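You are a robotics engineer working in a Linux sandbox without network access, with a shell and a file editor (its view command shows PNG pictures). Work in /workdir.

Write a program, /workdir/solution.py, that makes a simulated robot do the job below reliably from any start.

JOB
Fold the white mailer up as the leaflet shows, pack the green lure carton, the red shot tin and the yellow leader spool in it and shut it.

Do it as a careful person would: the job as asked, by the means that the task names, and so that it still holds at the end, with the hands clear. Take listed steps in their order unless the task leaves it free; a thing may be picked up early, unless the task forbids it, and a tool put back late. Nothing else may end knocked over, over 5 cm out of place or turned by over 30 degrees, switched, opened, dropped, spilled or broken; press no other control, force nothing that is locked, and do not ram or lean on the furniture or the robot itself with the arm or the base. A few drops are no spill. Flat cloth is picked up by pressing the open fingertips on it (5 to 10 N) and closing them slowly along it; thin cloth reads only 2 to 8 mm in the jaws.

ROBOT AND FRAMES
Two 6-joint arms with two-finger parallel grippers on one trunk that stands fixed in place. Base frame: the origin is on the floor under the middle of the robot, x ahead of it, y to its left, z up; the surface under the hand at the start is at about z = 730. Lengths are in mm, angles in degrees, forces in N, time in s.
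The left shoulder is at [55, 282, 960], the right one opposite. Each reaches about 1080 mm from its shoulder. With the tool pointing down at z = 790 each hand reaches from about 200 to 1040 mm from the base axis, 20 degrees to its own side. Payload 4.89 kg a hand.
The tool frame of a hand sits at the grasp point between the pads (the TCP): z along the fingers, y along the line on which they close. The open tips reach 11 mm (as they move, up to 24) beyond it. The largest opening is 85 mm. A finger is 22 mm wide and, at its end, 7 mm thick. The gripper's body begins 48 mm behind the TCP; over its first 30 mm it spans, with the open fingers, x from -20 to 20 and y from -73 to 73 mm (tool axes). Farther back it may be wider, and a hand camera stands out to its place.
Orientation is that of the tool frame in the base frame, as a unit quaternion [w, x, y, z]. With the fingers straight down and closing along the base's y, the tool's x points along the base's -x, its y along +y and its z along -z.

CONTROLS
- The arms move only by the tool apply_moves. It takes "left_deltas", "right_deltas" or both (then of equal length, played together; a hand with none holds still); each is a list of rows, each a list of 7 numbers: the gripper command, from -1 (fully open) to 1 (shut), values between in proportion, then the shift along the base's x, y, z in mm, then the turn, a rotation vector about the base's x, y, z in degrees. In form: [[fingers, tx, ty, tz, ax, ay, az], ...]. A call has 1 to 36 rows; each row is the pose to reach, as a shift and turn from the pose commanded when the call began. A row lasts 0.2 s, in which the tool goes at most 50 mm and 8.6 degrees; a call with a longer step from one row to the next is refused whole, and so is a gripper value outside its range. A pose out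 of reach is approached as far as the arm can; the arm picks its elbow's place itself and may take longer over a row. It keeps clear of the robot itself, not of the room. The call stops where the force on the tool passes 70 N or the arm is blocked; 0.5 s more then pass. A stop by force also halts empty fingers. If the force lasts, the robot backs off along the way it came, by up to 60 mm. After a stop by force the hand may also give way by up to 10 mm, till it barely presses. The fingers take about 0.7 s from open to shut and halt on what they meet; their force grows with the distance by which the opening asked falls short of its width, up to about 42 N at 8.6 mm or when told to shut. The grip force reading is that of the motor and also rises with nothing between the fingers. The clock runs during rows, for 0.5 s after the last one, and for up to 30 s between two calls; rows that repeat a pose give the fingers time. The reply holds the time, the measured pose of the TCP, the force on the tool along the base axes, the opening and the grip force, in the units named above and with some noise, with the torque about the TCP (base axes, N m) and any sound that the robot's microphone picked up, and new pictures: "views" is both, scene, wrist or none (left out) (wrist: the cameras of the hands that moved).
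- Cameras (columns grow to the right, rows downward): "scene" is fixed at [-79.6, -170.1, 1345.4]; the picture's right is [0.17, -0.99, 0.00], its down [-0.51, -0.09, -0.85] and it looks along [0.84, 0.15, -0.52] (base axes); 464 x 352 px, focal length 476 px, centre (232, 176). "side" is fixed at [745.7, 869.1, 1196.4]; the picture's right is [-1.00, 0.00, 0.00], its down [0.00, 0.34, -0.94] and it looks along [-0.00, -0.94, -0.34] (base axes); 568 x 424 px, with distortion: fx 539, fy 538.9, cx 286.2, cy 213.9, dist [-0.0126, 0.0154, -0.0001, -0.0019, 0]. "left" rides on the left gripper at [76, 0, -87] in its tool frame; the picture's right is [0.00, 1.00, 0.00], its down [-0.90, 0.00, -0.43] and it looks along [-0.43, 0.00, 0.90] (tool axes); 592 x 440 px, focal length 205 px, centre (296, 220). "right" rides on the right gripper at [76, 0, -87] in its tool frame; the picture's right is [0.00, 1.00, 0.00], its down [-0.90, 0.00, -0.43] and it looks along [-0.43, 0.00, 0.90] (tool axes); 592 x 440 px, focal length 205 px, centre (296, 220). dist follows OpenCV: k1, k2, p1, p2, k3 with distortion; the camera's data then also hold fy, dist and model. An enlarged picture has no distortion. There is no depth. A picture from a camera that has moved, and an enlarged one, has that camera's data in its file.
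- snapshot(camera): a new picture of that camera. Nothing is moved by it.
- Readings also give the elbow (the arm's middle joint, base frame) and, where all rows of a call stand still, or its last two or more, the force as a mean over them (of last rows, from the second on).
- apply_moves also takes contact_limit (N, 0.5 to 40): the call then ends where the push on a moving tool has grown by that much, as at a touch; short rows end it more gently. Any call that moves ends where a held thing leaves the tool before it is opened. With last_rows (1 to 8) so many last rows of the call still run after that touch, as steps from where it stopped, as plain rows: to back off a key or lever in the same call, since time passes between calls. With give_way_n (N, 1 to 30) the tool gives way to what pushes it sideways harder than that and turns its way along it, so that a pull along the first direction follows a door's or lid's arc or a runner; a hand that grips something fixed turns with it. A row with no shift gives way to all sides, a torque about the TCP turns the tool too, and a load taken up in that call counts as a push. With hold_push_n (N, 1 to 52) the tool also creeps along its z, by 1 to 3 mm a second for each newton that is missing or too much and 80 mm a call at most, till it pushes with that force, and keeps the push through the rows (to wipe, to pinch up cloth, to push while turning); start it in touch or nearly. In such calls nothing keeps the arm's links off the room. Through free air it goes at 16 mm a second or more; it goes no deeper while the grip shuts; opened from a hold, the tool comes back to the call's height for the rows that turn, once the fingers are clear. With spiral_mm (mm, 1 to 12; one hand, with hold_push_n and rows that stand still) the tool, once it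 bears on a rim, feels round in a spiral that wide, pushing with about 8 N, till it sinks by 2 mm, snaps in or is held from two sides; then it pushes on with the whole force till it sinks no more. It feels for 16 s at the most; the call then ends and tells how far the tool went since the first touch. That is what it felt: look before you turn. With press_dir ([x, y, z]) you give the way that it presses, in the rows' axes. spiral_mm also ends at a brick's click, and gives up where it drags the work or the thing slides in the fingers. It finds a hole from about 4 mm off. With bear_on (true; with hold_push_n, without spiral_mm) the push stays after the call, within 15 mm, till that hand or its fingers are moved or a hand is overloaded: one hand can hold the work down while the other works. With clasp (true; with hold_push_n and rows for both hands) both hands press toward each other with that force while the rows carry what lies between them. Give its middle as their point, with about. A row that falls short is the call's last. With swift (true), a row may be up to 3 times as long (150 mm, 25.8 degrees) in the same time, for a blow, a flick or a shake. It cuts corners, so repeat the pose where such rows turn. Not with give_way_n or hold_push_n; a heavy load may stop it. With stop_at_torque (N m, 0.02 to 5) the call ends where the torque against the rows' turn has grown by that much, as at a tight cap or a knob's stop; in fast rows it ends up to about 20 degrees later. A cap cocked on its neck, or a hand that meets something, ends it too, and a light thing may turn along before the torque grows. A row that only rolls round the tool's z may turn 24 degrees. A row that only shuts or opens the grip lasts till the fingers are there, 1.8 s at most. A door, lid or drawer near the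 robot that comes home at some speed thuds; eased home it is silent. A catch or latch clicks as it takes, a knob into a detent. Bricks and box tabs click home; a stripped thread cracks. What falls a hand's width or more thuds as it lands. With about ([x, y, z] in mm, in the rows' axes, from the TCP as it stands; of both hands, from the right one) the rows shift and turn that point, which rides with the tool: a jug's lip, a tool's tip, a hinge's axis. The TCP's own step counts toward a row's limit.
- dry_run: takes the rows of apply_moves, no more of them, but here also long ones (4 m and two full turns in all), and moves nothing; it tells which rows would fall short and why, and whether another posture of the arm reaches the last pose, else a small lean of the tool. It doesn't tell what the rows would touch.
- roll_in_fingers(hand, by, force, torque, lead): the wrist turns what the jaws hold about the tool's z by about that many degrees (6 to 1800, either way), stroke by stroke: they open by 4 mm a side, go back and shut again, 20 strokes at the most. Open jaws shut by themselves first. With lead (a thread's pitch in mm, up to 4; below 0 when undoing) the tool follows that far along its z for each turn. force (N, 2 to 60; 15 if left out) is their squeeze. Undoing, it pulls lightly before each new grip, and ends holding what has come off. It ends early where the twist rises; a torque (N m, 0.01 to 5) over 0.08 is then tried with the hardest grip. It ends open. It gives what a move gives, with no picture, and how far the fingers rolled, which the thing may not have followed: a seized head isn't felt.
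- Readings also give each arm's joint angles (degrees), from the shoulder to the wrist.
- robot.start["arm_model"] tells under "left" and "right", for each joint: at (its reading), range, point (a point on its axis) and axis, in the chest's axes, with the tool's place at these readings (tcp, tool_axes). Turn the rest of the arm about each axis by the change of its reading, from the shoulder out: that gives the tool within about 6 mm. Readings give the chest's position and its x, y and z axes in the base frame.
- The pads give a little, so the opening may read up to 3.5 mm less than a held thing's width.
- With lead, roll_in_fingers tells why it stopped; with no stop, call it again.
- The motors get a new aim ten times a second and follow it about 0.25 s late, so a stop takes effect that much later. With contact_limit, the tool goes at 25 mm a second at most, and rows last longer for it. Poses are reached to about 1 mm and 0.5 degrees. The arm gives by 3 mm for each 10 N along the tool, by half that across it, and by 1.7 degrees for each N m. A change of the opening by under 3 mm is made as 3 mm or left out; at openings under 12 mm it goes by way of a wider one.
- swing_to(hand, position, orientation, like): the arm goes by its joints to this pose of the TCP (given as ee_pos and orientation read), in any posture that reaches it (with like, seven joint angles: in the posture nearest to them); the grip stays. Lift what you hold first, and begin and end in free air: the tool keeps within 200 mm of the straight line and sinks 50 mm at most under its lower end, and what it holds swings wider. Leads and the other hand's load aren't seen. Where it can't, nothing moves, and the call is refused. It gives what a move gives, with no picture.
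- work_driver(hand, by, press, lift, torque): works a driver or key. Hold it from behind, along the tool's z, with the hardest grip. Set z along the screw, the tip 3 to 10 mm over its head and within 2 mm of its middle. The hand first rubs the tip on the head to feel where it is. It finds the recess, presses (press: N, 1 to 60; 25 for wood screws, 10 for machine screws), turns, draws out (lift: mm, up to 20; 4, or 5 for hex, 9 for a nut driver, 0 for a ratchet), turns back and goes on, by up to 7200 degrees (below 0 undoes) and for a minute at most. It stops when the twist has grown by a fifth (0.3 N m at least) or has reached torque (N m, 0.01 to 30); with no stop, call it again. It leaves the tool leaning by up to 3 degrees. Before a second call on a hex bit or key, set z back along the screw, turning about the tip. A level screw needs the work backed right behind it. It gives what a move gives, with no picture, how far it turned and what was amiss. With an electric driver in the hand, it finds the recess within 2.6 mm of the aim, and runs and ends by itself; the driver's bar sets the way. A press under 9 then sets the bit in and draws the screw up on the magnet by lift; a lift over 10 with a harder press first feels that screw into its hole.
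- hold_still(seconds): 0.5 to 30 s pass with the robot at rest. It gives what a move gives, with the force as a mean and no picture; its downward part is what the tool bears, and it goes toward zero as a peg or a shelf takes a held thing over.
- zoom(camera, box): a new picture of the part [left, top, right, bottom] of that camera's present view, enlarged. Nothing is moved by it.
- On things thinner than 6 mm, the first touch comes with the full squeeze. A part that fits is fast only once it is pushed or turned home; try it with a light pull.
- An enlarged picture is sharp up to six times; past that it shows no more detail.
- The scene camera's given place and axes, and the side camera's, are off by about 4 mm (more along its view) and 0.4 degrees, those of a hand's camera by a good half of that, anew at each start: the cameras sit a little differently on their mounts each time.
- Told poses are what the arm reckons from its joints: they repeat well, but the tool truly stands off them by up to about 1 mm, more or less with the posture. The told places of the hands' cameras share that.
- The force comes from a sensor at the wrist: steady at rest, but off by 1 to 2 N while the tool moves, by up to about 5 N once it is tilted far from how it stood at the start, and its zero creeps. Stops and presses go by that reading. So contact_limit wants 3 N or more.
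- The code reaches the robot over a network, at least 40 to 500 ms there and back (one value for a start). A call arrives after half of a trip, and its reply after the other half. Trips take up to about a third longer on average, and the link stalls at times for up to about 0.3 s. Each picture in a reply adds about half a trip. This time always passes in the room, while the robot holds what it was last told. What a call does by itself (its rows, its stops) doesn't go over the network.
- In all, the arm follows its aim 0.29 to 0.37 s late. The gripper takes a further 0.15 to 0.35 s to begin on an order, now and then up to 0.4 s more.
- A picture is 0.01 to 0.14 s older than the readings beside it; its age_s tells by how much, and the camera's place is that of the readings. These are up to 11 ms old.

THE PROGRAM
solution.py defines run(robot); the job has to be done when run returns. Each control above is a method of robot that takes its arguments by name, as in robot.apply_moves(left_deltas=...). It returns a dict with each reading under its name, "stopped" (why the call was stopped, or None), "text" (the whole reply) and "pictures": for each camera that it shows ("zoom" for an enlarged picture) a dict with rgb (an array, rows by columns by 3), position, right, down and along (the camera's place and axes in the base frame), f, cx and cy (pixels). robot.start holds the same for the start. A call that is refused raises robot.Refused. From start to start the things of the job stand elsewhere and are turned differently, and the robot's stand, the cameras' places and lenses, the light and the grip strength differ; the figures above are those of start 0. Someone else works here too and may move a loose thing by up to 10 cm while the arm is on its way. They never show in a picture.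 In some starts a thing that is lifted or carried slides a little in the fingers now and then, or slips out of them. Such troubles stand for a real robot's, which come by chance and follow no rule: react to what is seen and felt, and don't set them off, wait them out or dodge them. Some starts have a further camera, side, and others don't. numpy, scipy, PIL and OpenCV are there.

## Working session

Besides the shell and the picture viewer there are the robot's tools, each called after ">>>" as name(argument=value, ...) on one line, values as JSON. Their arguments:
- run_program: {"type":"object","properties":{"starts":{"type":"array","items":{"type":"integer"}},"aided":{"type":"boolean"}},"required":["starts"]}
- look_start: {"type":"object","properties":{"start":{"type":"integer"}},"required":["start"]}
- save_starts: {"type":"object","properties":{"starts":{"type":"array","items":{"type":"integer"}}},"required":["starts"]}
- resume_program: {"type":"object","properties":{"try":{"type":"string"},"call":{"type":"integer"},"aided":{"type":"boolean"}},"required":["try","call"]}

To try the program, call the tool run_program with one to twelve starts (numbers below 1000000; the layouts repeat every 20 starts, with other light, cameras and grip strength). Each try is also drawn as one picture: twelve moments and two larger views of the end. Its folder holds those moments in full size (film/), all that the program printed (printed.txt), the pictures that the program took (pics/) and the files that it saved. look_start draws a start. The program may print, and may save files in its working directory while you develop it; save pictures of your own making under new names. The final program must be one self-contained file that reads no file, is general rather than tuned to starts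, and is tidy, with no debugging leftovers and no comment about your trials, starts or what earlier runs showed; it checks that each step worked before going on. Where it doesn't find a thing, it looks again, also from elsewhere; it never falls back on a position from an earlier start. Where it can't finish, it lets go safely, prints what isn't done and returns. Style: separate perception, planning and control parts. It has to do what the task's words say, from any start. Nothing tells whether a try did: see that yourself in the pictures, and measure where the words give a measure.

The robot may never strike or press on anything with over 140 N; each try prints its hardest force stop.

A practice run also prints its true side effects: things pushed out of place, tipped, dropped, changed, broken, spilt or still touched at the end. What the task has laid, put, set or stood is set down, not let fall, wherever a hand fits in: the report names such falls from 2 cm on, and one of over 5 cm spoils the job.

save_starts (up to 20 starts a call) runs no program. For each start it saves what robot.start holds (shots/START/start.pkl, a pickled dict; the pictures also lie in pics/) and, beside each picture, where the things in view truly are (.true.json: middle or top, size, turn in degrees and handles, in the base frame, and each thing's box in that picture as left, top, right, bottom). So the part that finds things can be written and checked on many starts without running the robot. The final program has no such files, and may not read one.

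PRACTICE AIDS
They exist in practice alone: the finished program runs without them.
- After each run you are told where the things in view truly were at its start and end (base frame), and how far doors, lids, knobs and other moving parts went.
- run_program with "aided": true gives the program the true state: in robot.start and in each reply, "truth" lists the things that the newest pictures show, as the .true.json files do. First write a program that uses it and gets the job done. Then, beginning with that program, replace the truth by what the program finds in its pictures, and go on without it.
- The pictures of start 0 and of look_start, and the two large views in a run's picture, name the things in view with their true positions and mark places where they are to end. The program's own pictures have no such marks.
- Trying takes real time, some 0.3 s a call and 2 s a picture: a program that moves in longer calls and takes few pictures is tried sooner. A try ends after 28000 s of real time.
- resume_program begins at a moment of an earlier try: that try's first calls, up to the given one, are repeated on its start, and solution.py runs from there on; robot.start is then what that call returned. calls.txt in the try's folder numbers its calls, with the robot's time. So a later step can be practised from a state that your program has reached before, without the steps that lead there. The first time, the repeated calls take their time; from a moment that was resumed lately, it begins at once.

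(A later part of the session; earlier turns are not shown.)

```bash
cd /workdir; wc -l src/*; cat mk.sh; cat dev/hook.py
```

```text
  188 src/a_base.py
  382 src/b_see.py
  383 src/c_plan.py
  126 src/d_choose.py
   95 src/e_arms.py
  447 src/f_job.py
 1621 total
#!/bin/bash
# final:  ./mk.sh        dev: ./mk.sh dev [USE_TRUTH=1] [ZOOM=1] [UNTIL=99] [FROM=run:step]
cat src/*.py > solution.py
if [ "$1" = dev ]; then shift
  cat dev/hook.py >> solution.py; printf 'USE_TRUTH=0\nZOOM=0\nUNTIL=99\nTRIES=3\n' >> solution.py
  for a in "$@"; do case $a in
    FROM=*) python3 - "${a#FROM=}" >> solution.py <<'P'
import pickle,sys,glob
r,k=sys.argv[1].split(':'); d=pickle.load(open(glob.glob(f'runs/{r}*/states.pkl')[0],'rb'))[int(k)]; print('STATE=',repr(d)); print('resume at call',d['k'],file=sys.stderr)
P
    ;; *.py) cat $a >> solution.py;; *) echo "$a" >> solution.py;; esac; done
fi
python3 -m py_compile solution.py


# ---------------------------------------------------------------- dev hook
import pickle, base64, zlib, traceback
np.set_printoptions(precision=1, suppress=True, linewidth=200)
CREASE={'back wall':'back','front wall':'front','lid':'lid','tuck flap':'tuck'}
for _s in ('left','right'): CREASE|={f'{_s} {a}':f'{_s} {b}' for a,b in (('front ear','front ear'),('back ear','back ear'),('lid wing','wing'),('outer wall','outer'),('wall top','top'),('inner wall','inner'))}
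def short(n): return ''.join(w[0] for w in n.split()).upper() if ' ' in n else n[:2]
class _LC:
    def look_closer(self, view, centre, radius, mount):
        """An enlarged picture of what lies round a point in a fixed camera's view."""
        size = vec(*view.blue.shape[::-1])
        half = np.minimum(size / 2, size / size[1] * radius * view.data['f'] / np.linalg.norm(centre - view.position))
        middle = np.clip(view.project(centre, mount), half, size - half)
        box = [int(v) for v in (*(middle - half), *(middle + half))]
        return View(view.camera, self.robot.zoom(camera=view.camera, box=box)['pictures']['zoom'])
Arms.look_closer=_LC.look_closer
class Spy:
    def __init__(s,r,k=0): s._r=r; s.k=k; s.moved=-1; s.truth={}; s.t=r.start.get('time_s',0); s.note(r.start); s.log=open('moves.txt','w')
    def note(s,rep):
        for t in rep.get('truth') or []: s.truth[t['name']]=(t,s.k)
    def __getattr__(s,n):
        v=getattr(s._r,n)
        if n in ('start','Refused'): return v
        def f(**kw):
            s.k+=1; rep=v(**kw); s.note(rep); s.t=rep.get('time_s',s.t)
            if n=='apply_moves':
                s.moved=s.k; x=[l[:230] for l in rep['text'].split('\n') if 'out of reach' in l or l.startswith('stopped')]
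                m=f'   !{s.k} '+(rep.get('heard') or '')+' '.join(x)
                if x or rep.get('heard'): s.log.write(m+'\n')
                if x and 'as much as was asked' not in x[0] and not('left the tool' in x[0] and s.step[:4] in('lock','shut')) or rep.get('heard') not in (None,'','click, click'): print(m[:170])
            return rep
        return f
    def fresh(s): return {n:t for n,(t,k) in s.truth.items() if k>getattr(s,'moved',-1)}
def true_mailer(T,old):
    P=[];B=[]; ang={CREASE[n[13:]]:t['now'] for n,t in T.items() if n[13:] in CREASE and 'now' in t}
    for n,loc in (('back wall',(0,HY)),('front wall',(0,-HY)),('right outer wall',(HX,0)),('left outer wall',(-HX,0))):
        if 'white mailer '+n in T: P.append(loc); B.append(T['white mailer '+n]['pivot'][:2])
    if 'white mailer' in T: P.append((0,0)); B.append(T['white mailer']['centre'][:2])
    if len(P)<3: return Mailer(old.frame,old.angles|ang),ang
    P=np.array(P,float);B=np.array(B,float);a=P-P.mean(0);b=B-B.mean(0)
    th=np.degrees(np.arctan2((a[:,0]*b[:,1]-a[:,1]*b[:,0]).sum(),(a*b).sum()))
    return Mailer(Frame(*(B.mean(0)-rot(Z,th)[:2,:2]@P.mean(0)),th),old.angles|ang),ang
def fr(f): return (f.x,f.y,f.yaw)
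def show(a): return ' '.join(f'{short(n)}{v:.0f}' for n,v in a.items() if abs(v)>1.5)
def dump_state(job):
    P=job.planner; t=P.table
    d=dict(frame=fr(job.mailer.frame),angles=job.mailer.angles,mounts=job.eyes.mounts,aims={s:tuple(w) for s,w in job.arms.aims.items()},stack=job.stack,
      items={i.name:fr(f) for i,f in P.items.items()},shoulders=P.shoulders,table=dict(frame=fr(t.frame),low=t.low,high=t.high,leaflet=t.leaflet,glow=t.grid.low),
      reply={k:v for k,v in job.arms.reply.items() if k not in('pictures','truth','arm_model')},first=[(v.camera,{k:(x if k!='rgb' else np.zeros_like(x)) for k,x in v.data.items()}) for v in job.first_views])
    return base64.b64encode(zlib.compress(pickle.dumps(d))).decode()
def load_state(robot,txt):
    d=pickle.loads(zlib.decompress(base64.b64decode(txt))); job=DevJob.__new__(DevJob)
    job.arms=Arms.__new__(Arms); job.arms.robot=robot; job.arms.reply=d['reply']; job.arms.heard=''; job.arms.aims={s:Way(*w) for s,w in d['aims'].items()}
    job.eyes=Eyes(); job.eyes.mounts=d['mounts']; P=job.planner=Planner.__new__(Planner); P.shoulders=d['shoulders']; P.items={i:Frame(*d['items'][i.name]) for i in ITEMS if i.name in d['items']}
    t=P.table=Table.__new__(Table); x=d['table']; t.frame=Frame(*x['frame']); t.low,t.high,t.leaflet=x['low'],x['high'],x['leaflet']; t.grid=Grid(x['glow'],x['glow']+1400,4)
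    job.mailer=Mailer(Frame(*d['frame']),d['angles']); job.stack=d['stack']; job.load=None; job.grips={}; job.first_views=[View(*v) for v in d['first']]
    return job
class DevJob(Job):
    def move(self,paths,step=40,**o):
        try: return Job.move(self,paths,step,**o)
        finally:
            A=self.arms; R=A.robot; F=self.mailer.frame
            R.log.write(f'{R.k} t{R.t:.1f} '+' | '.join(f"{NAME[s][0]}{'*' if s in paths else ' '}{A.measured(s).out_of_base(F).tip} e{A.measured(s).out_of_base(F).tip-A.aim(s,F).tip} F{A.force(s)@F.axes} w{A.width(s)}" for s in NAME)+'\n'); R.log.flush()
    def slide_for(self,*a):
        f=self.mailer.frame; Job.slide_for(self,*a)
        if f is not self.mailer.frame: self.arms.robot.log.write(f'   slide {f.offset(self.mailer.frame).round()}\n')
    def inspect(self,*creases,**kw):
        R=self.arms.robot; old=Mailer(self.mailer.frame,self.mailer.angles); views=[]; look=self.arms.look
        def spy_look(*c): v=look(*c); views.extend(v); return v
        self.arms.look=spy_look; out=None
        try:
            if USE_TRUTH: self.arms.look('left','right')
            else: out=Job.inspect(self,*creases,**kw)
        finally: del self.arms.look
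        if ZOOM:
            sc=[v for v in self.first_views if v.camera=='scene'][0]; views.append(self.arms.look_closer(sc,old.frame.to_base(vec(0,30,70)),170,np.zeros(6)))
        true,ang=true_mailer(R.fresh(),old)
        pickle.dump(dict(views=[(v.camera,v.data) for v in views],old=(fr(old.frame),old.angles),true=(fr(true.frame),true.angles),seen=ang,mounts=self.eyes.mounts,creases=creases,step=R.step,things=R.fresh()),open(f'look{R.k:03d}.pkl','wb'))
        msg=f'   look{R.k} reckon{true.frame.offset(old.frame)}'
        if USE_TRUTH: self.mailer=true; out=old.frame.distance(true.frame)
        else: msg+=f' | vision{true.frame.offset(self.mailer.frame)} '+' '.join(f'{short(c)}{self.mailer.angles.get(c,0):.0f}({ang.get(c,np.nan):.0f})' for c in sorted({*creases,*old.loose()}))+f' a{self.eyes.agreement(self.mailer,views[:2]):.2f}'
        R.log.write(msg+' || '+show(ang)+'\n')
        odd=true.frame.distance(old.frame)>5 or true.frame.distance(self.mailer.frame)>4 or any(abs(ang[c]-self.mailer.angles[c])>6 or abs(ang[c]-old.angles.get(c,0))>8 for c in {*creases,*old.loose()} if c in ang)
        if odd: print(msg)
        return out
_in_tray=Eyes.in_tray
def in_tray_spy(self,item,views,frame):
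    pts=frame.to_base(Grid((-84,-54),(84,54),3).at(30)-TABLE*Z)
    open('tray.txt','a').write(item.name+' '+' '.join(f'{v.camera} {self.from_above(v,pts)[item.colour].mean():.3f}' for v in views)+'\n')
    return _in_tray(self,item,views,frame)
Eyes.in_tray=in_tray_spy
def run(robot):
    st=globals().get('STATE'); R=Spy(robot,st['k'] if st else 0); job=load_state(R,st['state']) if st else DevJob(R); states={}; marks=[]
    for i,(name,step) in enumerate(job.steps()):
        if st and i<st['step']: continue
        if i>=UNTIL: break
        R.step=name
        if job.mailer:
            states[i]=dict(k=R.k,step=i,state=dump_state(job)); pickle.dump(states,open('states.pkl','wb'))
        R.log.write(f'--- {i} {name}\n'); marks.append(f'{i}@{R.k}')
        for left in range(TRIES-1,-1,-1):
            try: step(); break
            except Exception as e:
                print('FAILED',name,R.k,repr(e)[:200],[f'{f.name}:{f.lineno}' for f in traceback.extract_tb(e.__traceback__)][1:])
                if job.mailer:
                    vs=job.arms.look('scene','left','right'); t,a=true_mailer(R.fresh(),job.mailer); print('   now',t.frame.offset(job.mailer.frame),show(a),[job.arms.width(s) for s in NAME])
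                if not isinstance(e,(Failure,robot.Refused)) or not left: print(*marks); return
                with suppress(Failure,robot.Refused): job.withdraw()
    print(*marks)
    print('END',R.k,R.t)
def resumed(robot,k,**aims):
    R=Spy(robot,k); job=load_state(R,STATE['state']); R.step='exp'
    if 'left_ee_pos' in robot.start: job.arms.reply=robot.start
    for s in NAME:
        if NAME[s] in aims: job.arms.aims[s]=aims[NAME[s]].in_base(job.mailer.frame)
    return job
def peek(job,tag,cams=('scene',),only=''):
    A=job.arms; A.look(*cams); t,a=true_mailer(A.robot.fresh(),job.mailer); F=job.mailer.frame
    print(tag,f'@{A.robot.k}',F.offset(t.frame),' '.join(f'{short(n)}{v:.1f}' for n,v in a.items() if only in n and abs(v)>1.5),'|',' | '.join(f"{A.measured(s).out_of_base(F).tip} F{A.force(s)@F.axes} w{A.width(s)}" for s in NAME))
def closeup(job,point,radius=90,cam='scene'):
    v=[v for v in job.first_views if v.camera==cam][0]; return job.arms.look_closer(v,job.mailer.frame.to_base(point),radius,np.zeros(6))
```

```bash
cd /workdir; cat src/f_job.py
```

```text
# ======================================================================================================================
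# Control: the job, step by step. Each step checks its result, and can be begun again if that is not right.
# ======================================================================================================================

def joined(*legs):
    return [way for leg in legs for way in leg]


def require(condition, trouble):
    if not condition:
        raise Failure(trouble)


class Job:
    def __init__(self, robot):
        self.arms, self.eyes, self.planner = Arms(robot), Eyes(), Planner(robot.start)
        self.first_views = [View(camera, picture) for camera, picture in robot.start['pictures'].items()]
        self.mailer, self.stack, self.load, self.grips = None, 2 * MID, None, {}

    def steps(self):
        return [('finding the mailer', self.survey),
                ('raising the front wall', self.raise_front),
                ('creasing the back wall', self.swing_floor),
                ('raising the back wall', self.raise_back),
                ('folding the right ears', lambda: self.fold_ears(RIGHT)),
                ('locking the right wall', lambda: self.lock_side(RIGHT)),
                ('changing hands', self.change_hands),
                ('folding the left ears', lambda: self.fold_ears(LEFT)),
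                ('locking the left wall', lambda: self.lock_side(LEFT)),
                ('setting the tray ready', self.set_ready),
                *((f'packing the {item.name}', lambda item=item: self.pack(item)) for item in ITEMS),
                ('folding the left wing', lambda: self.fold_wing(LEFT)),
                ('folding the right wing', lambda: self.fold_wing(RIGHT)),
                ('folding the tuck flap', self.fold_tuck),
                ('shutting the lid', self.shut_lid)]

    # ---- Moving, looking, holding

    def move(self, paths, step=40, **options):
        frame = self.mailer.frame
        paths = {side: self.planner.unwound(side, self.aim(side), path, frame) for side, path in paths.items()}
        return self.arms.move(frame, paths, step, **options)

    def rest_at(self, poses):
        """Takes hands to poses in free air, or as near as they easily reach, and lets them settle."""
        frame = self.mailer.frame
        self.move({side: [self.planner.within_reach(side, way, frame)] * 2 for side, way in poses.items()}, 45)

    def aim(self, side):
        return self.arms.aim(side, self.mailer.frame)

    def angle(self, crease):
        return self.mailer.angles.get(crease, 0)

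    def inspect(self, *creases):
        """Looks at the mailer, above all at the named creases. Gives how far it was from where it should be."""
        old, views = self.mailer.frame, self.arms.look('left', 'right')
        self.mailer = self.eyes.track(self.mailer, views, creases)
        return old.distance(self.mailer.frame)

    def overlook(self, *creases):
        """Inspects the mailer from above with the hands that are free, following it if it has been moved."""
        for _ in range(3):
            self.rest_at({side: OVER[side] for side in NAME if not self.arms.pinching(side)})
            if self.inspect(*creases) < 15:
                return
        raise Failure('the mailer is not to be made out')

    def let_go(self, side):
        self.grips.pop(side, None)
        free = self.aim(side).opened(min(self.arms.width(side) + 22, 85))
        self.move({side: [free] * 3 + [free.drawn_back(65)]})

    def hold(self, side):
        """Makes sure that a hand holds the mailer: the left by the front wall, the right by the right wall."""
        if not self.arms.pinching(side):
            self.overlook(*['front'] * (side == LEFT))
            self.move({side: front_grasp(self.angle('front')) if side == LEFT else side_grasp(RIGHT)})
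            require(self.arms.pinching(side), 'the fingers did not catch the wall')
            self.mailer.angles['front'] = 90
        self.grips[side] = self.aim(side)

    def slide_for(self, side, paths, *states):
        """The hand that holds the mailer slides it to where the next paths have reach and room."""
        shift = self.planner.best_stand(self.mailer, paths, (self.mailer.angles, *states))
        if shift.any():
            frame = self.mailer.frame
            escort = [self.planner.within_reach(-side, way, frame) for way in slide(OVER[-side], *shift)]
            self.move({side: slide(self.aim(side), *shift), -side: escort})
            self.mailer.frame = frame.moved(*shift)
            require(self.arms.pinching(side), 'the mailer slipped from the fingers')
            self.inspect()

    def withdraw(self):
        """Puts down what is held, lets go and lifts the hands clear; the one that holds the mailer comes last."""
        frame = self.mailer.frame if self.mailer else Frame(0, 0, 0)
        for side in NAME:
            self.arms.take_stock(side)
        if self.load:
            self.set_down()
        for side in sorted(NAME, key=lambda side: side in self.grips):
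            grip, width = self.grips.pop(side, None), self.arms.width(side)
            if grip and self.arms.pinching(side):
                self.move({side: [grip] * 2}, 15)
            free = self.arms.aim(side, frame).opened(min(width + 22, 85) if width > 1.2 else 0)
            clear = free.drawn_back(45)
            high = clear.moved(0, 0, np.clip(200 - clear.tip[2], 0, 120))
            self.arms.move(frame, {side: [free] * 3 + [clear, self.planner.within_reach(side, high, frame)]}, 20)
            self.arms.take_stock(side)

    # ---- The flat blank

    def spot_blank(self, views):
        """Updates the flat blank's frame from the views. Gives how far it was from the old one, inf if it is unseen."""
        old, close = self.mailer, [view for view in views if view.camera in NAME.values()]
        found = old and self.eyes.fit(old, close, reaches=(10, 5, 2.5))
        if not found or self.eyes.agreement(found, close) < 0.75:
            found = self.eyes.fit(Mailer(self.eyes.find_blank(views)), close, reaches=(14, 8, 4, 2.5))
        if self.eyes.agreement(found, close) < 0.55:
            return np.inf
        self.mailer = found
        return old.frame.distance(found.frame) if old else 0

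    def survey(self):
        """Finds the blank, looks at it from two sides to learn the cameras' mounts, and maps the table."""
        self.mailer = None
        self.spot_blank(self.first_views)
        for x, z in ((450, 330), (620, 380)):
            if self.mailer is None:
                self.arms.move(Frame(0, 0, 0), {side: [at(x, -170 * side, z, LEFTWARD, width=85)] * 2 for side in NAME})
                self.spot_blank(self.arms.look('left', 'right', 'scene'))
        for _ in range(4 if self.mailer else 0):
            views, shifts = [], []
            for poses in SURVEY:
                self.rest_at(poses)
                views += self.arms.look('left', 'right')
                shifts.append(self.spot_blank(views[-2:]))
            if shifts[0] < np.inf and shifts[1] < 12:
                self.mailer = self.eyes.fit(self.mailer, views, calibrate=True)
                views += [view for view in self.first_views if view.camera != 'side']
                self.planner.table = Table(self.eyes, views, self.mailer.frame)
                return self.note_items(views)
        raise Failure('the blank is not to be seen')

    def note_items(self, views):
        found = {item: self.eyes.find_item(item, views, self.planner.table) for item in ITEMS}
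        self.planner.items |= {item: frame for item, frame in found.items() if frame}

    def pin_blank(self):
        """Presses the blank's floor to the table where the left hand can work on it, and measures it there."""
        lift = front_lift()
        paths = {LEFT: joined(*lift, [floor_swing(FRONT_GRIP, 98, 12)]), RIGHT: [PRESS_FLOOR, PRESS_BACK]}
        for _ in range(6):
            self.rest_at({LEFT: lift[0][0], RIGHT: PRESS_FLOOR.moved(0, 0, 80)})
            if self.spot_blank(self.arms.look('left', 'right')) > 15:
                self.rest_at(SURVEY[0])
                self.spot_blank(self.arms.look('left', 'right', 'scene'))
                continue
            if self.planner.cost([self.mailer.frame], paths, [{}])[0] > 45:
                shift = self.planner.best_stand(self.mailer, paths, [{}], may_turn=False)
                if np.linalg.norm(shift) > 12:
                    self.drag_blank(*shift[:2])
                    continue
            self.move({RIGHT: [PRESS_FLOOR]}, 30)
            self.arms.press(RIGHT, 27)
            if self.spot_blank(self.arms.look('left')) < 15:
                return
            self.arms.lift_off(RIGHT, self.mailer.frame)
        raise Failure('the blank could not be pinned down')

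    def drag_blank(self, dx, dy):
        self.rest_at({LEFT: OVER[LEFT].moved(-60, -40, 0), RIGHT: DRAG.moved(0, 0, 70)})
        self.move({RIGHT: [DRAG]}, 30)
        self.arms.press(RIGHT, 12)
        self.move({RIGHT: [self.aim(RIGHT).moved(dx, dy, 0)]}, 10, hold_push_n=12, press_dir=[0, 0, -1])
        self.arms.take_stock(RIGHT)
        self.arms.lift_off(RIGHT, self.mailer.frame)
        self.mailer.frame = self.mailer.frame.moved(dx, dy)

    # ---- Front and back wall

    def raise_front(self):
        if 'front' in self.mailer.angles:
            self.overlook('front')
            if self.angle('front') > 28:
                return self.hold(LEFT)
        self.pin_blank()
        self.mailer.angles['front'] = 0
        for leg, step in zip(front_lift(), (30, 4, 12, 16)):
            self.move({LEFT: leg}, step)
        self.arms.lift_off(RIGHT, self.mailer.frame)
        require(self.arms.pinching(LEFT), 'the fingers did not catch the front wall')
        self.mailer.angles['front'] = 90

    def swing_floor(self):
        """With the back wall pressed to the table, the floor is swung up, so that the back wall keeps a set."""
        self.hold(LEFT)
        if self.angle('back') > 28:
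            return

        def swing(lean, *angles):
            return [floor_swing(grip, angle, lean) for angle in angles]

        frame, grip = self.mailer.frame, self.aim(LEFT)
        lean = min((-10, -4, 2, 8, 14, 20),
                   key=lambda lean: 0.1 * lean + self.planner.hand_cost(LEFT, swing(lean, 30, 60, 98), frame.to_base))
        self.move({RIGHT: [PRESS_BACK.moved(0, 0, 20), PRESS_BACK]}, 30)
        self.arms.press(RIGHT, 30)
        self.move({LEFT: swing(lean, *np.linspace(0, 98, 11)[1:], *[98] * 6, 85, 72, 58, 45)}, 30)
        self.arms.lift_off(RIGHT, frame)
        self.move({RIGHT: [at(185, 110, 90, RIGHTWARD, 10), at(195, 100, 190, RIGHTWARD)]}, 45)
        self.move({LEFT: swing(lean, 34, 22, 11, 0)}, 25)
        self.mailer.angles['back'] = 39
        self.overlook('back')
        require(self.angle('back') > 28, 'the back wall took no set')

    def raise_back(self):
        """The back wall is folded far over, while the left hand's knuckle bends the lid backward, out of the way."""
        self.hold(LEFT)
        raised = {'back': 86, 'lid': -37, part('back ear', LEFT): -35, part('back ear', RIGHT): -35}
        approach, lift, over, release = back_fold(self.angle('back'))
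        if self.angle('lid') < -10:
            approach, lift = release[:1:-1], []
        grip = self.aim(LEFT)
        self.slide_for(LEFT, {LEFT: [leaned(grip, 25), grip], RIGHT: joined(approach, lift, over, release)}, raised)
        grip = self.aim(LEFT)
        self.move({LEFT: [leaned(grip, 25)], RIGHT: approach}, 45)
        self.move({RIGHT: lift + over[:1]}, 22)
        self.move({RIGHT: over[1:]}, 15)
        self.move({LEFT: [leaned(grip, -3)] * 4}, turn=5)
        self.deepen_back_fold()
        self.move({LEFT: [leaned(grip, -3)] * 4 + [grip]}, turn=5)
        self.move({RIGHT: release}, 30)
        self.mailer.angles |= raised
        self.overlook('back', 'lid')
        require(self.angle('back') > 79, 'the back wall does not stay upright')

    def deepen_back_fold(self):
        """Pushes on until the fingertips, which give way to the crease, have truly gone far enough round."""
        asked = BACK_OVERFOLD
        for _ in range(6):
            _, y, z = self.arms.measured(RIGHT).out_of_base(self.mailer.frame).tip
            missing = 157 - np.degrees(np.arctan2(z - MID, y - HY))
            if missing < 1 or np.linalg.norm(self.arms.force(RIGHT)) > 50:
                return
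            asked += min(missing + 1, 5)
            self.move({RIGHT: [on_back(56, asked, 4, 34)] * 4})

    # ---- Ears and side walls

    def fold_ears(self, side):
        self.hold(-side)
        legs = side_raise(side, self.aim(-side))
        working = joined(back_ear(side), front_ear(side), *(leg[0] for leg in legs), *side_roll(side, 80))
        self.slide_for(-side, {side: working, -side: joined(*(leg[1] for leg in legs))})
        self.move({side: back_ear(side)[:4]})
        self.move({side: back_ear(side)[4:] + front_ear(side)}, 23)
        ears = {part('back ear', side): 92, part('front ear', side): 90}
        self.mailer.angles |= ears
        self.inspect(*ears)
        require(min(map(self.angle, ears)) > 80, 'an ear does not stay folded')

    def lock_side(self, side):
        self.hold(-side)
        for (working, holding), step in zip(side_raise(side, self.aim(-side)), (40, 16, 17)):
            self.move({side: working, -side: holding}, step)
        self.arms.heard = ''
        for leg in (*side_roll(side, self.aim(side).tip[2]), side_seat(side, 29)):
            self.move({side: leg}, 12)
        for offset in (0, 2, -2):
            if self.arms.heard.count('click') < 2:
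                seat = [way.moved(offset, 0, 0) for way in side_seat(side, 40)]
                self.move({side: [holding_side(side).moved(0, 0, -8).opened(15)] * 4 + [seat[0].opened(15)] + seat}, 12)
        self.move({side: side_flatten(side)}, 25)
        require('click' in self.arms.heard, 'the tabs did not click home')
        self.mailer.angles |= {part(kind, side): 90 for kind in ('outer', 'top', 'inner')} | {'back': 88}

    def change_hands(self):
        self.hold(RIGHT)
        if self.arms.pinching(LEFT):
            self.let_go(LEFT)
        self.overlook()
        self.note_items(self.arms.look('left'))

    # ---- Packing

    def set_ready(self):
        """Slides the tray to where the lid can be worked on, and lets go of it."""
        self.hold(RIGHT)
        self.overlook()
        self.note_items(self.arms.look('left'))
        self.slide_for(RIGHT, {
            RIGHT: joined(tuck_grasp(RIGHT, 128, 60), [holding_tuck(RIGHT, 78)], *wing_fold(RIGHT, 78), BACKSTOP),
            LEFT: joined(*wing_fold(LEFT, 85), tuck_grasp(LEFT, 78, 40), *tuck_fold(), *lid_shut(80, 56))})
        self.let_go(RIGHT)
        self.overlook()

    def look_for(self, item):
        """Looks at an item from close above, and for it from elsewhere if it is not there. Gives its frame."""
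        table = self.planner.table
        spots = [self.planner.items.get(item)] + [table.frame.moved(x, table.low[1] + 130) for x in (-300, -480, -120)]
        for spot in filter(None, spots):
            for _ in range(3):
                x, y, _ = self.mailer.frame.from_base(spot.origin)
                self.rest_at({LEFT: at(x, y + 10, 110, FORWARD, 0, -12, 85)})
                found = self.eyes.find_item(item, self.arms.look('left'), table)
                if found and np.linalg.norm(found.origin - spot.origin) < 45:
                    return found
                spot = found or self.eyes.find_item(item, self.arms.look('right', 'scene'), table)
                if not spot:
                    break
        raise Failure('it is not to be seen')

    def take(self, item):
        """Takes an item off the table. Gives the pose in which it is to be let go."""
        for _ in range(4):
            planned = self.look_for(item)
            self.planner.items.pop(item, None)
            grasp, turn = self.planner.best_grasp(item, planned, self.mailer, self.stack)
            self.planner.items[item] = planned
            grip = grasp.way.in_base(planned).out_of_base(self.mailer.frame)
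            self.move({LEFT: [grip.moved(0, 0, 70)] + [grip.moved(0, 0, 35)] * 2}, 45)
            place = self.eyes.find_item(item, self.arms.look('left'), self.planner.table)
            if place and np.linalg.norm(place.origin - planned.origin) < 15:
                turned = 0 if item.is_round else wrap(place.yaw - planned.yaw, 180)
                grip = grasp.way.in_base(Frame(place.x, place.y, planned.yaw + turned)).out_of_base(self.mailer.frame)
                if not self.move({LEFT: [grip.moved(0, 0, 22), grip]}, 5, contact_limit=6):
                    self.move({LEFT: [grip.opened(grasp.span - 9)] * 4})
                    if abs(self.arms.width(LEFT) - grasp.span + 1.5) < 4.5:
                        self.load = item
                        return in_mailer(grasp, turn, self.stack)
                    self.move({LEFT: [grip] * 3})
            self.move({LEFT: [grip.moved(0, 0, 90)]})
        raise Failure('it could not be grasped')

    def carry(self, path, step):
        """Moves with the item that is held, and makes sure that it still is."""
        width = self.arms.width(LEFT)
        if self.move({LEFT: path}, step, carrying=True) or self.arms.width(LEFT) < width - 5:
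            self.load = None
            raise Failure('it slipped from the fingers')

    def set_down(self):
        """Lowers the held item until it touches, and opens the jaws."""
        held, self.load = self.aim(LEFT), None
        self.move({LEFT: [held.moved(0, 0, -held.tip[2] - 4)]}, 3, carrying=True, contact_limit=6)
        self.move({LEFT: [self.aim(LEFT).opened(held.width + 15)] * 3})

    def pack(self, item):
        if not self.eyes.in_tray(item, self.arms.look('right'), self.mailer.frame):
            put = self.take(item)
            start, over = self.aim(LEFT), put.moved(0, 0, CARRY_HIGH - self.stack)
            route = [start.moved(0, 0, CARRY_LOW), over.moved(-175, -10, CARRY_LOW - CARRY_HIGH), over.moved(-170, -10, 0)]
            self.carry(route if start.tip[0] < -190 else [start.moved(0, 0, CARRY_HIGH)], 35)
            for _ in range(3):
                self.carry([over] * 2, 35)
                if self.inspect() < 8:
                    break
            self.carry([over, put.moved(0, 0, 9)], 20)
            self.set_down()
            self.move({LEFT: [self.aim(LEFT).moved(0, 0, 105 - self.stack)] * 2}, 25)
            require(self.eyes.in_tray(item, self.arms.look('left', 'right'), self.mailer.frame), 'it is not in the tray')
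        self.stack += item.height
        self.planner.items.pop(item, None)

    # ---- The lid

    def hold_lid(self, side, lid):
        """Makes sure that this hand, and not the other, holds the lid at an angle, by the tuck flap."""
        if self.arms.pinching(-side) and not self.arms.pinching(side):
            grasp = tuck_grasp(side, lid, 40)
            self.move({-side: [holding_tuck(-side, lid, 0, 3)], side: [TOWARD_TUCK.on(side), grasp[0]]})
            self.move({side: grasp})
        elif not self.arms.pinching(side):
            self.overlook('lid', part('wing', LEFT), part('wing', RIGHT))
            self.move({side: [TOWARD_LID.on(side)] + tuck_grasp(side, 90 - self.angle('lid'), 60)[:2]})
            require(self.inspect() < 15, 'the mailer has been moved')
            now = 90 - self.angle('lid')
            self.move({side: tuck_grasp(side, now, 60)})
            require(self.arms.pinching(side), 'the fingers did not catch the tuck flap')
            self.move({side: [holding_tuck(side, angle, 0, 3) for angle in np.linspace(now, lid, 6)[1:]]}, 25)
        require(self.arms.pinching(side), 'the fingers did not catch the tuck flap')
        self.mailer.angles |= {'back': 91, 'lid': 88 - lid}
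        if self.arms.pinching(-side):
            free = self.aim(-side).opened(40)
            self.move({side: [holding_tuck(side, lid, 0, 3)], -side: [free] * 3 + tuck_grasp(-side, lid, 40)[:1]})

    def fold_wing(self, side):
        lid, wing = 85 if side == LEFT else 78, part('wing', side)
        self.hold_lid(-side, lid)
        for leg, step in zip(wing_fold(side, lid, self.angle(wing)), (40, 25, 30)):
            self.move({side: leg}, step)
        self.mailer.angles[wing] = 94
        self.rest_at({side: BESIDE_LID.on(side)})
        self.inspect(wing)
        require(self.angle(wing) > 82, 'the wing does not stay folded')

    def fold_tuck(self):
        """The right hand stands behind the mailer as a backstop, while the left twists the tuck flap in."""
        self.hold_lid(LEFT, 78)
        self.move({RIGHT: BACKSTOP})
        for leg, step in zip(tuck_fold(), (20, 25)):
            self.move({LEFT: leg}, step)
        self.mailer.frame = self.mailer.frame.moved(0, BACKSTOP_PLAY)
        self.mailer.angles |= {'back': 90, 'lid': 6, 'tuck': 56}

    def shut_lid(self):
        if self.aim(RIGHT).tip[2] > 80:
            self.overlook('lid')
            if self.angle('lid') > 85:
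                return
            self.move({RIGHT: BACKSTOP[:-1] + [BACKSTOP[-1].moved(0, -BACKSTOP_PLAY, 0)]})
        self.rest_at({LEFT: BEFORE_LID})
        backed = self.mailer.frame
        require(self.inspect('lid') < 12, 'the mailer has been moved')
        self.mailer.frame = backed
        approach, steer, press = lid_shut(min(90 - self.angle('lid'), 80), self.angle('tuck'))
        self.move({LEFT: approach})
        self.move({LEFT: steer}, 12)
        self.move({LEFT: press}, 10)
        self.move({LEFT: [press[-1].moved(0, 0, 60)], RIGHT: BACKSTOP[-2:-1]})
        self.move({RIGHT: [BACKSTOP[1].moved(30, 0, 40)]})
        self.mailer.angles |= {'back': 91, 'lid': 91, 'tuck': 90}
        self.overlook('lid')
        if self.angle('lid') < 85:
            self.mailer.angles['tuck'] = 48
            raise Failure('the lid does not stay shut')


def run(robot):
    job = Job(robot)
    steps, troubles = job.steps(), (Failure, robot.Refused)
    for index, (name, step) in enumerate(steps):
        for _ in range(4):
            try:
                step()
                break
            except troubles as trouble:
                print(f'Trouble while {name}: {trouble}.')
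            with suppress(*troubles):
                job.withdraw()
        else:
            print(f'Not done: {", ".join(name for name, _ in steps[index:])}.')
            return
    print('The mailer is folded, packed and shut.')
```

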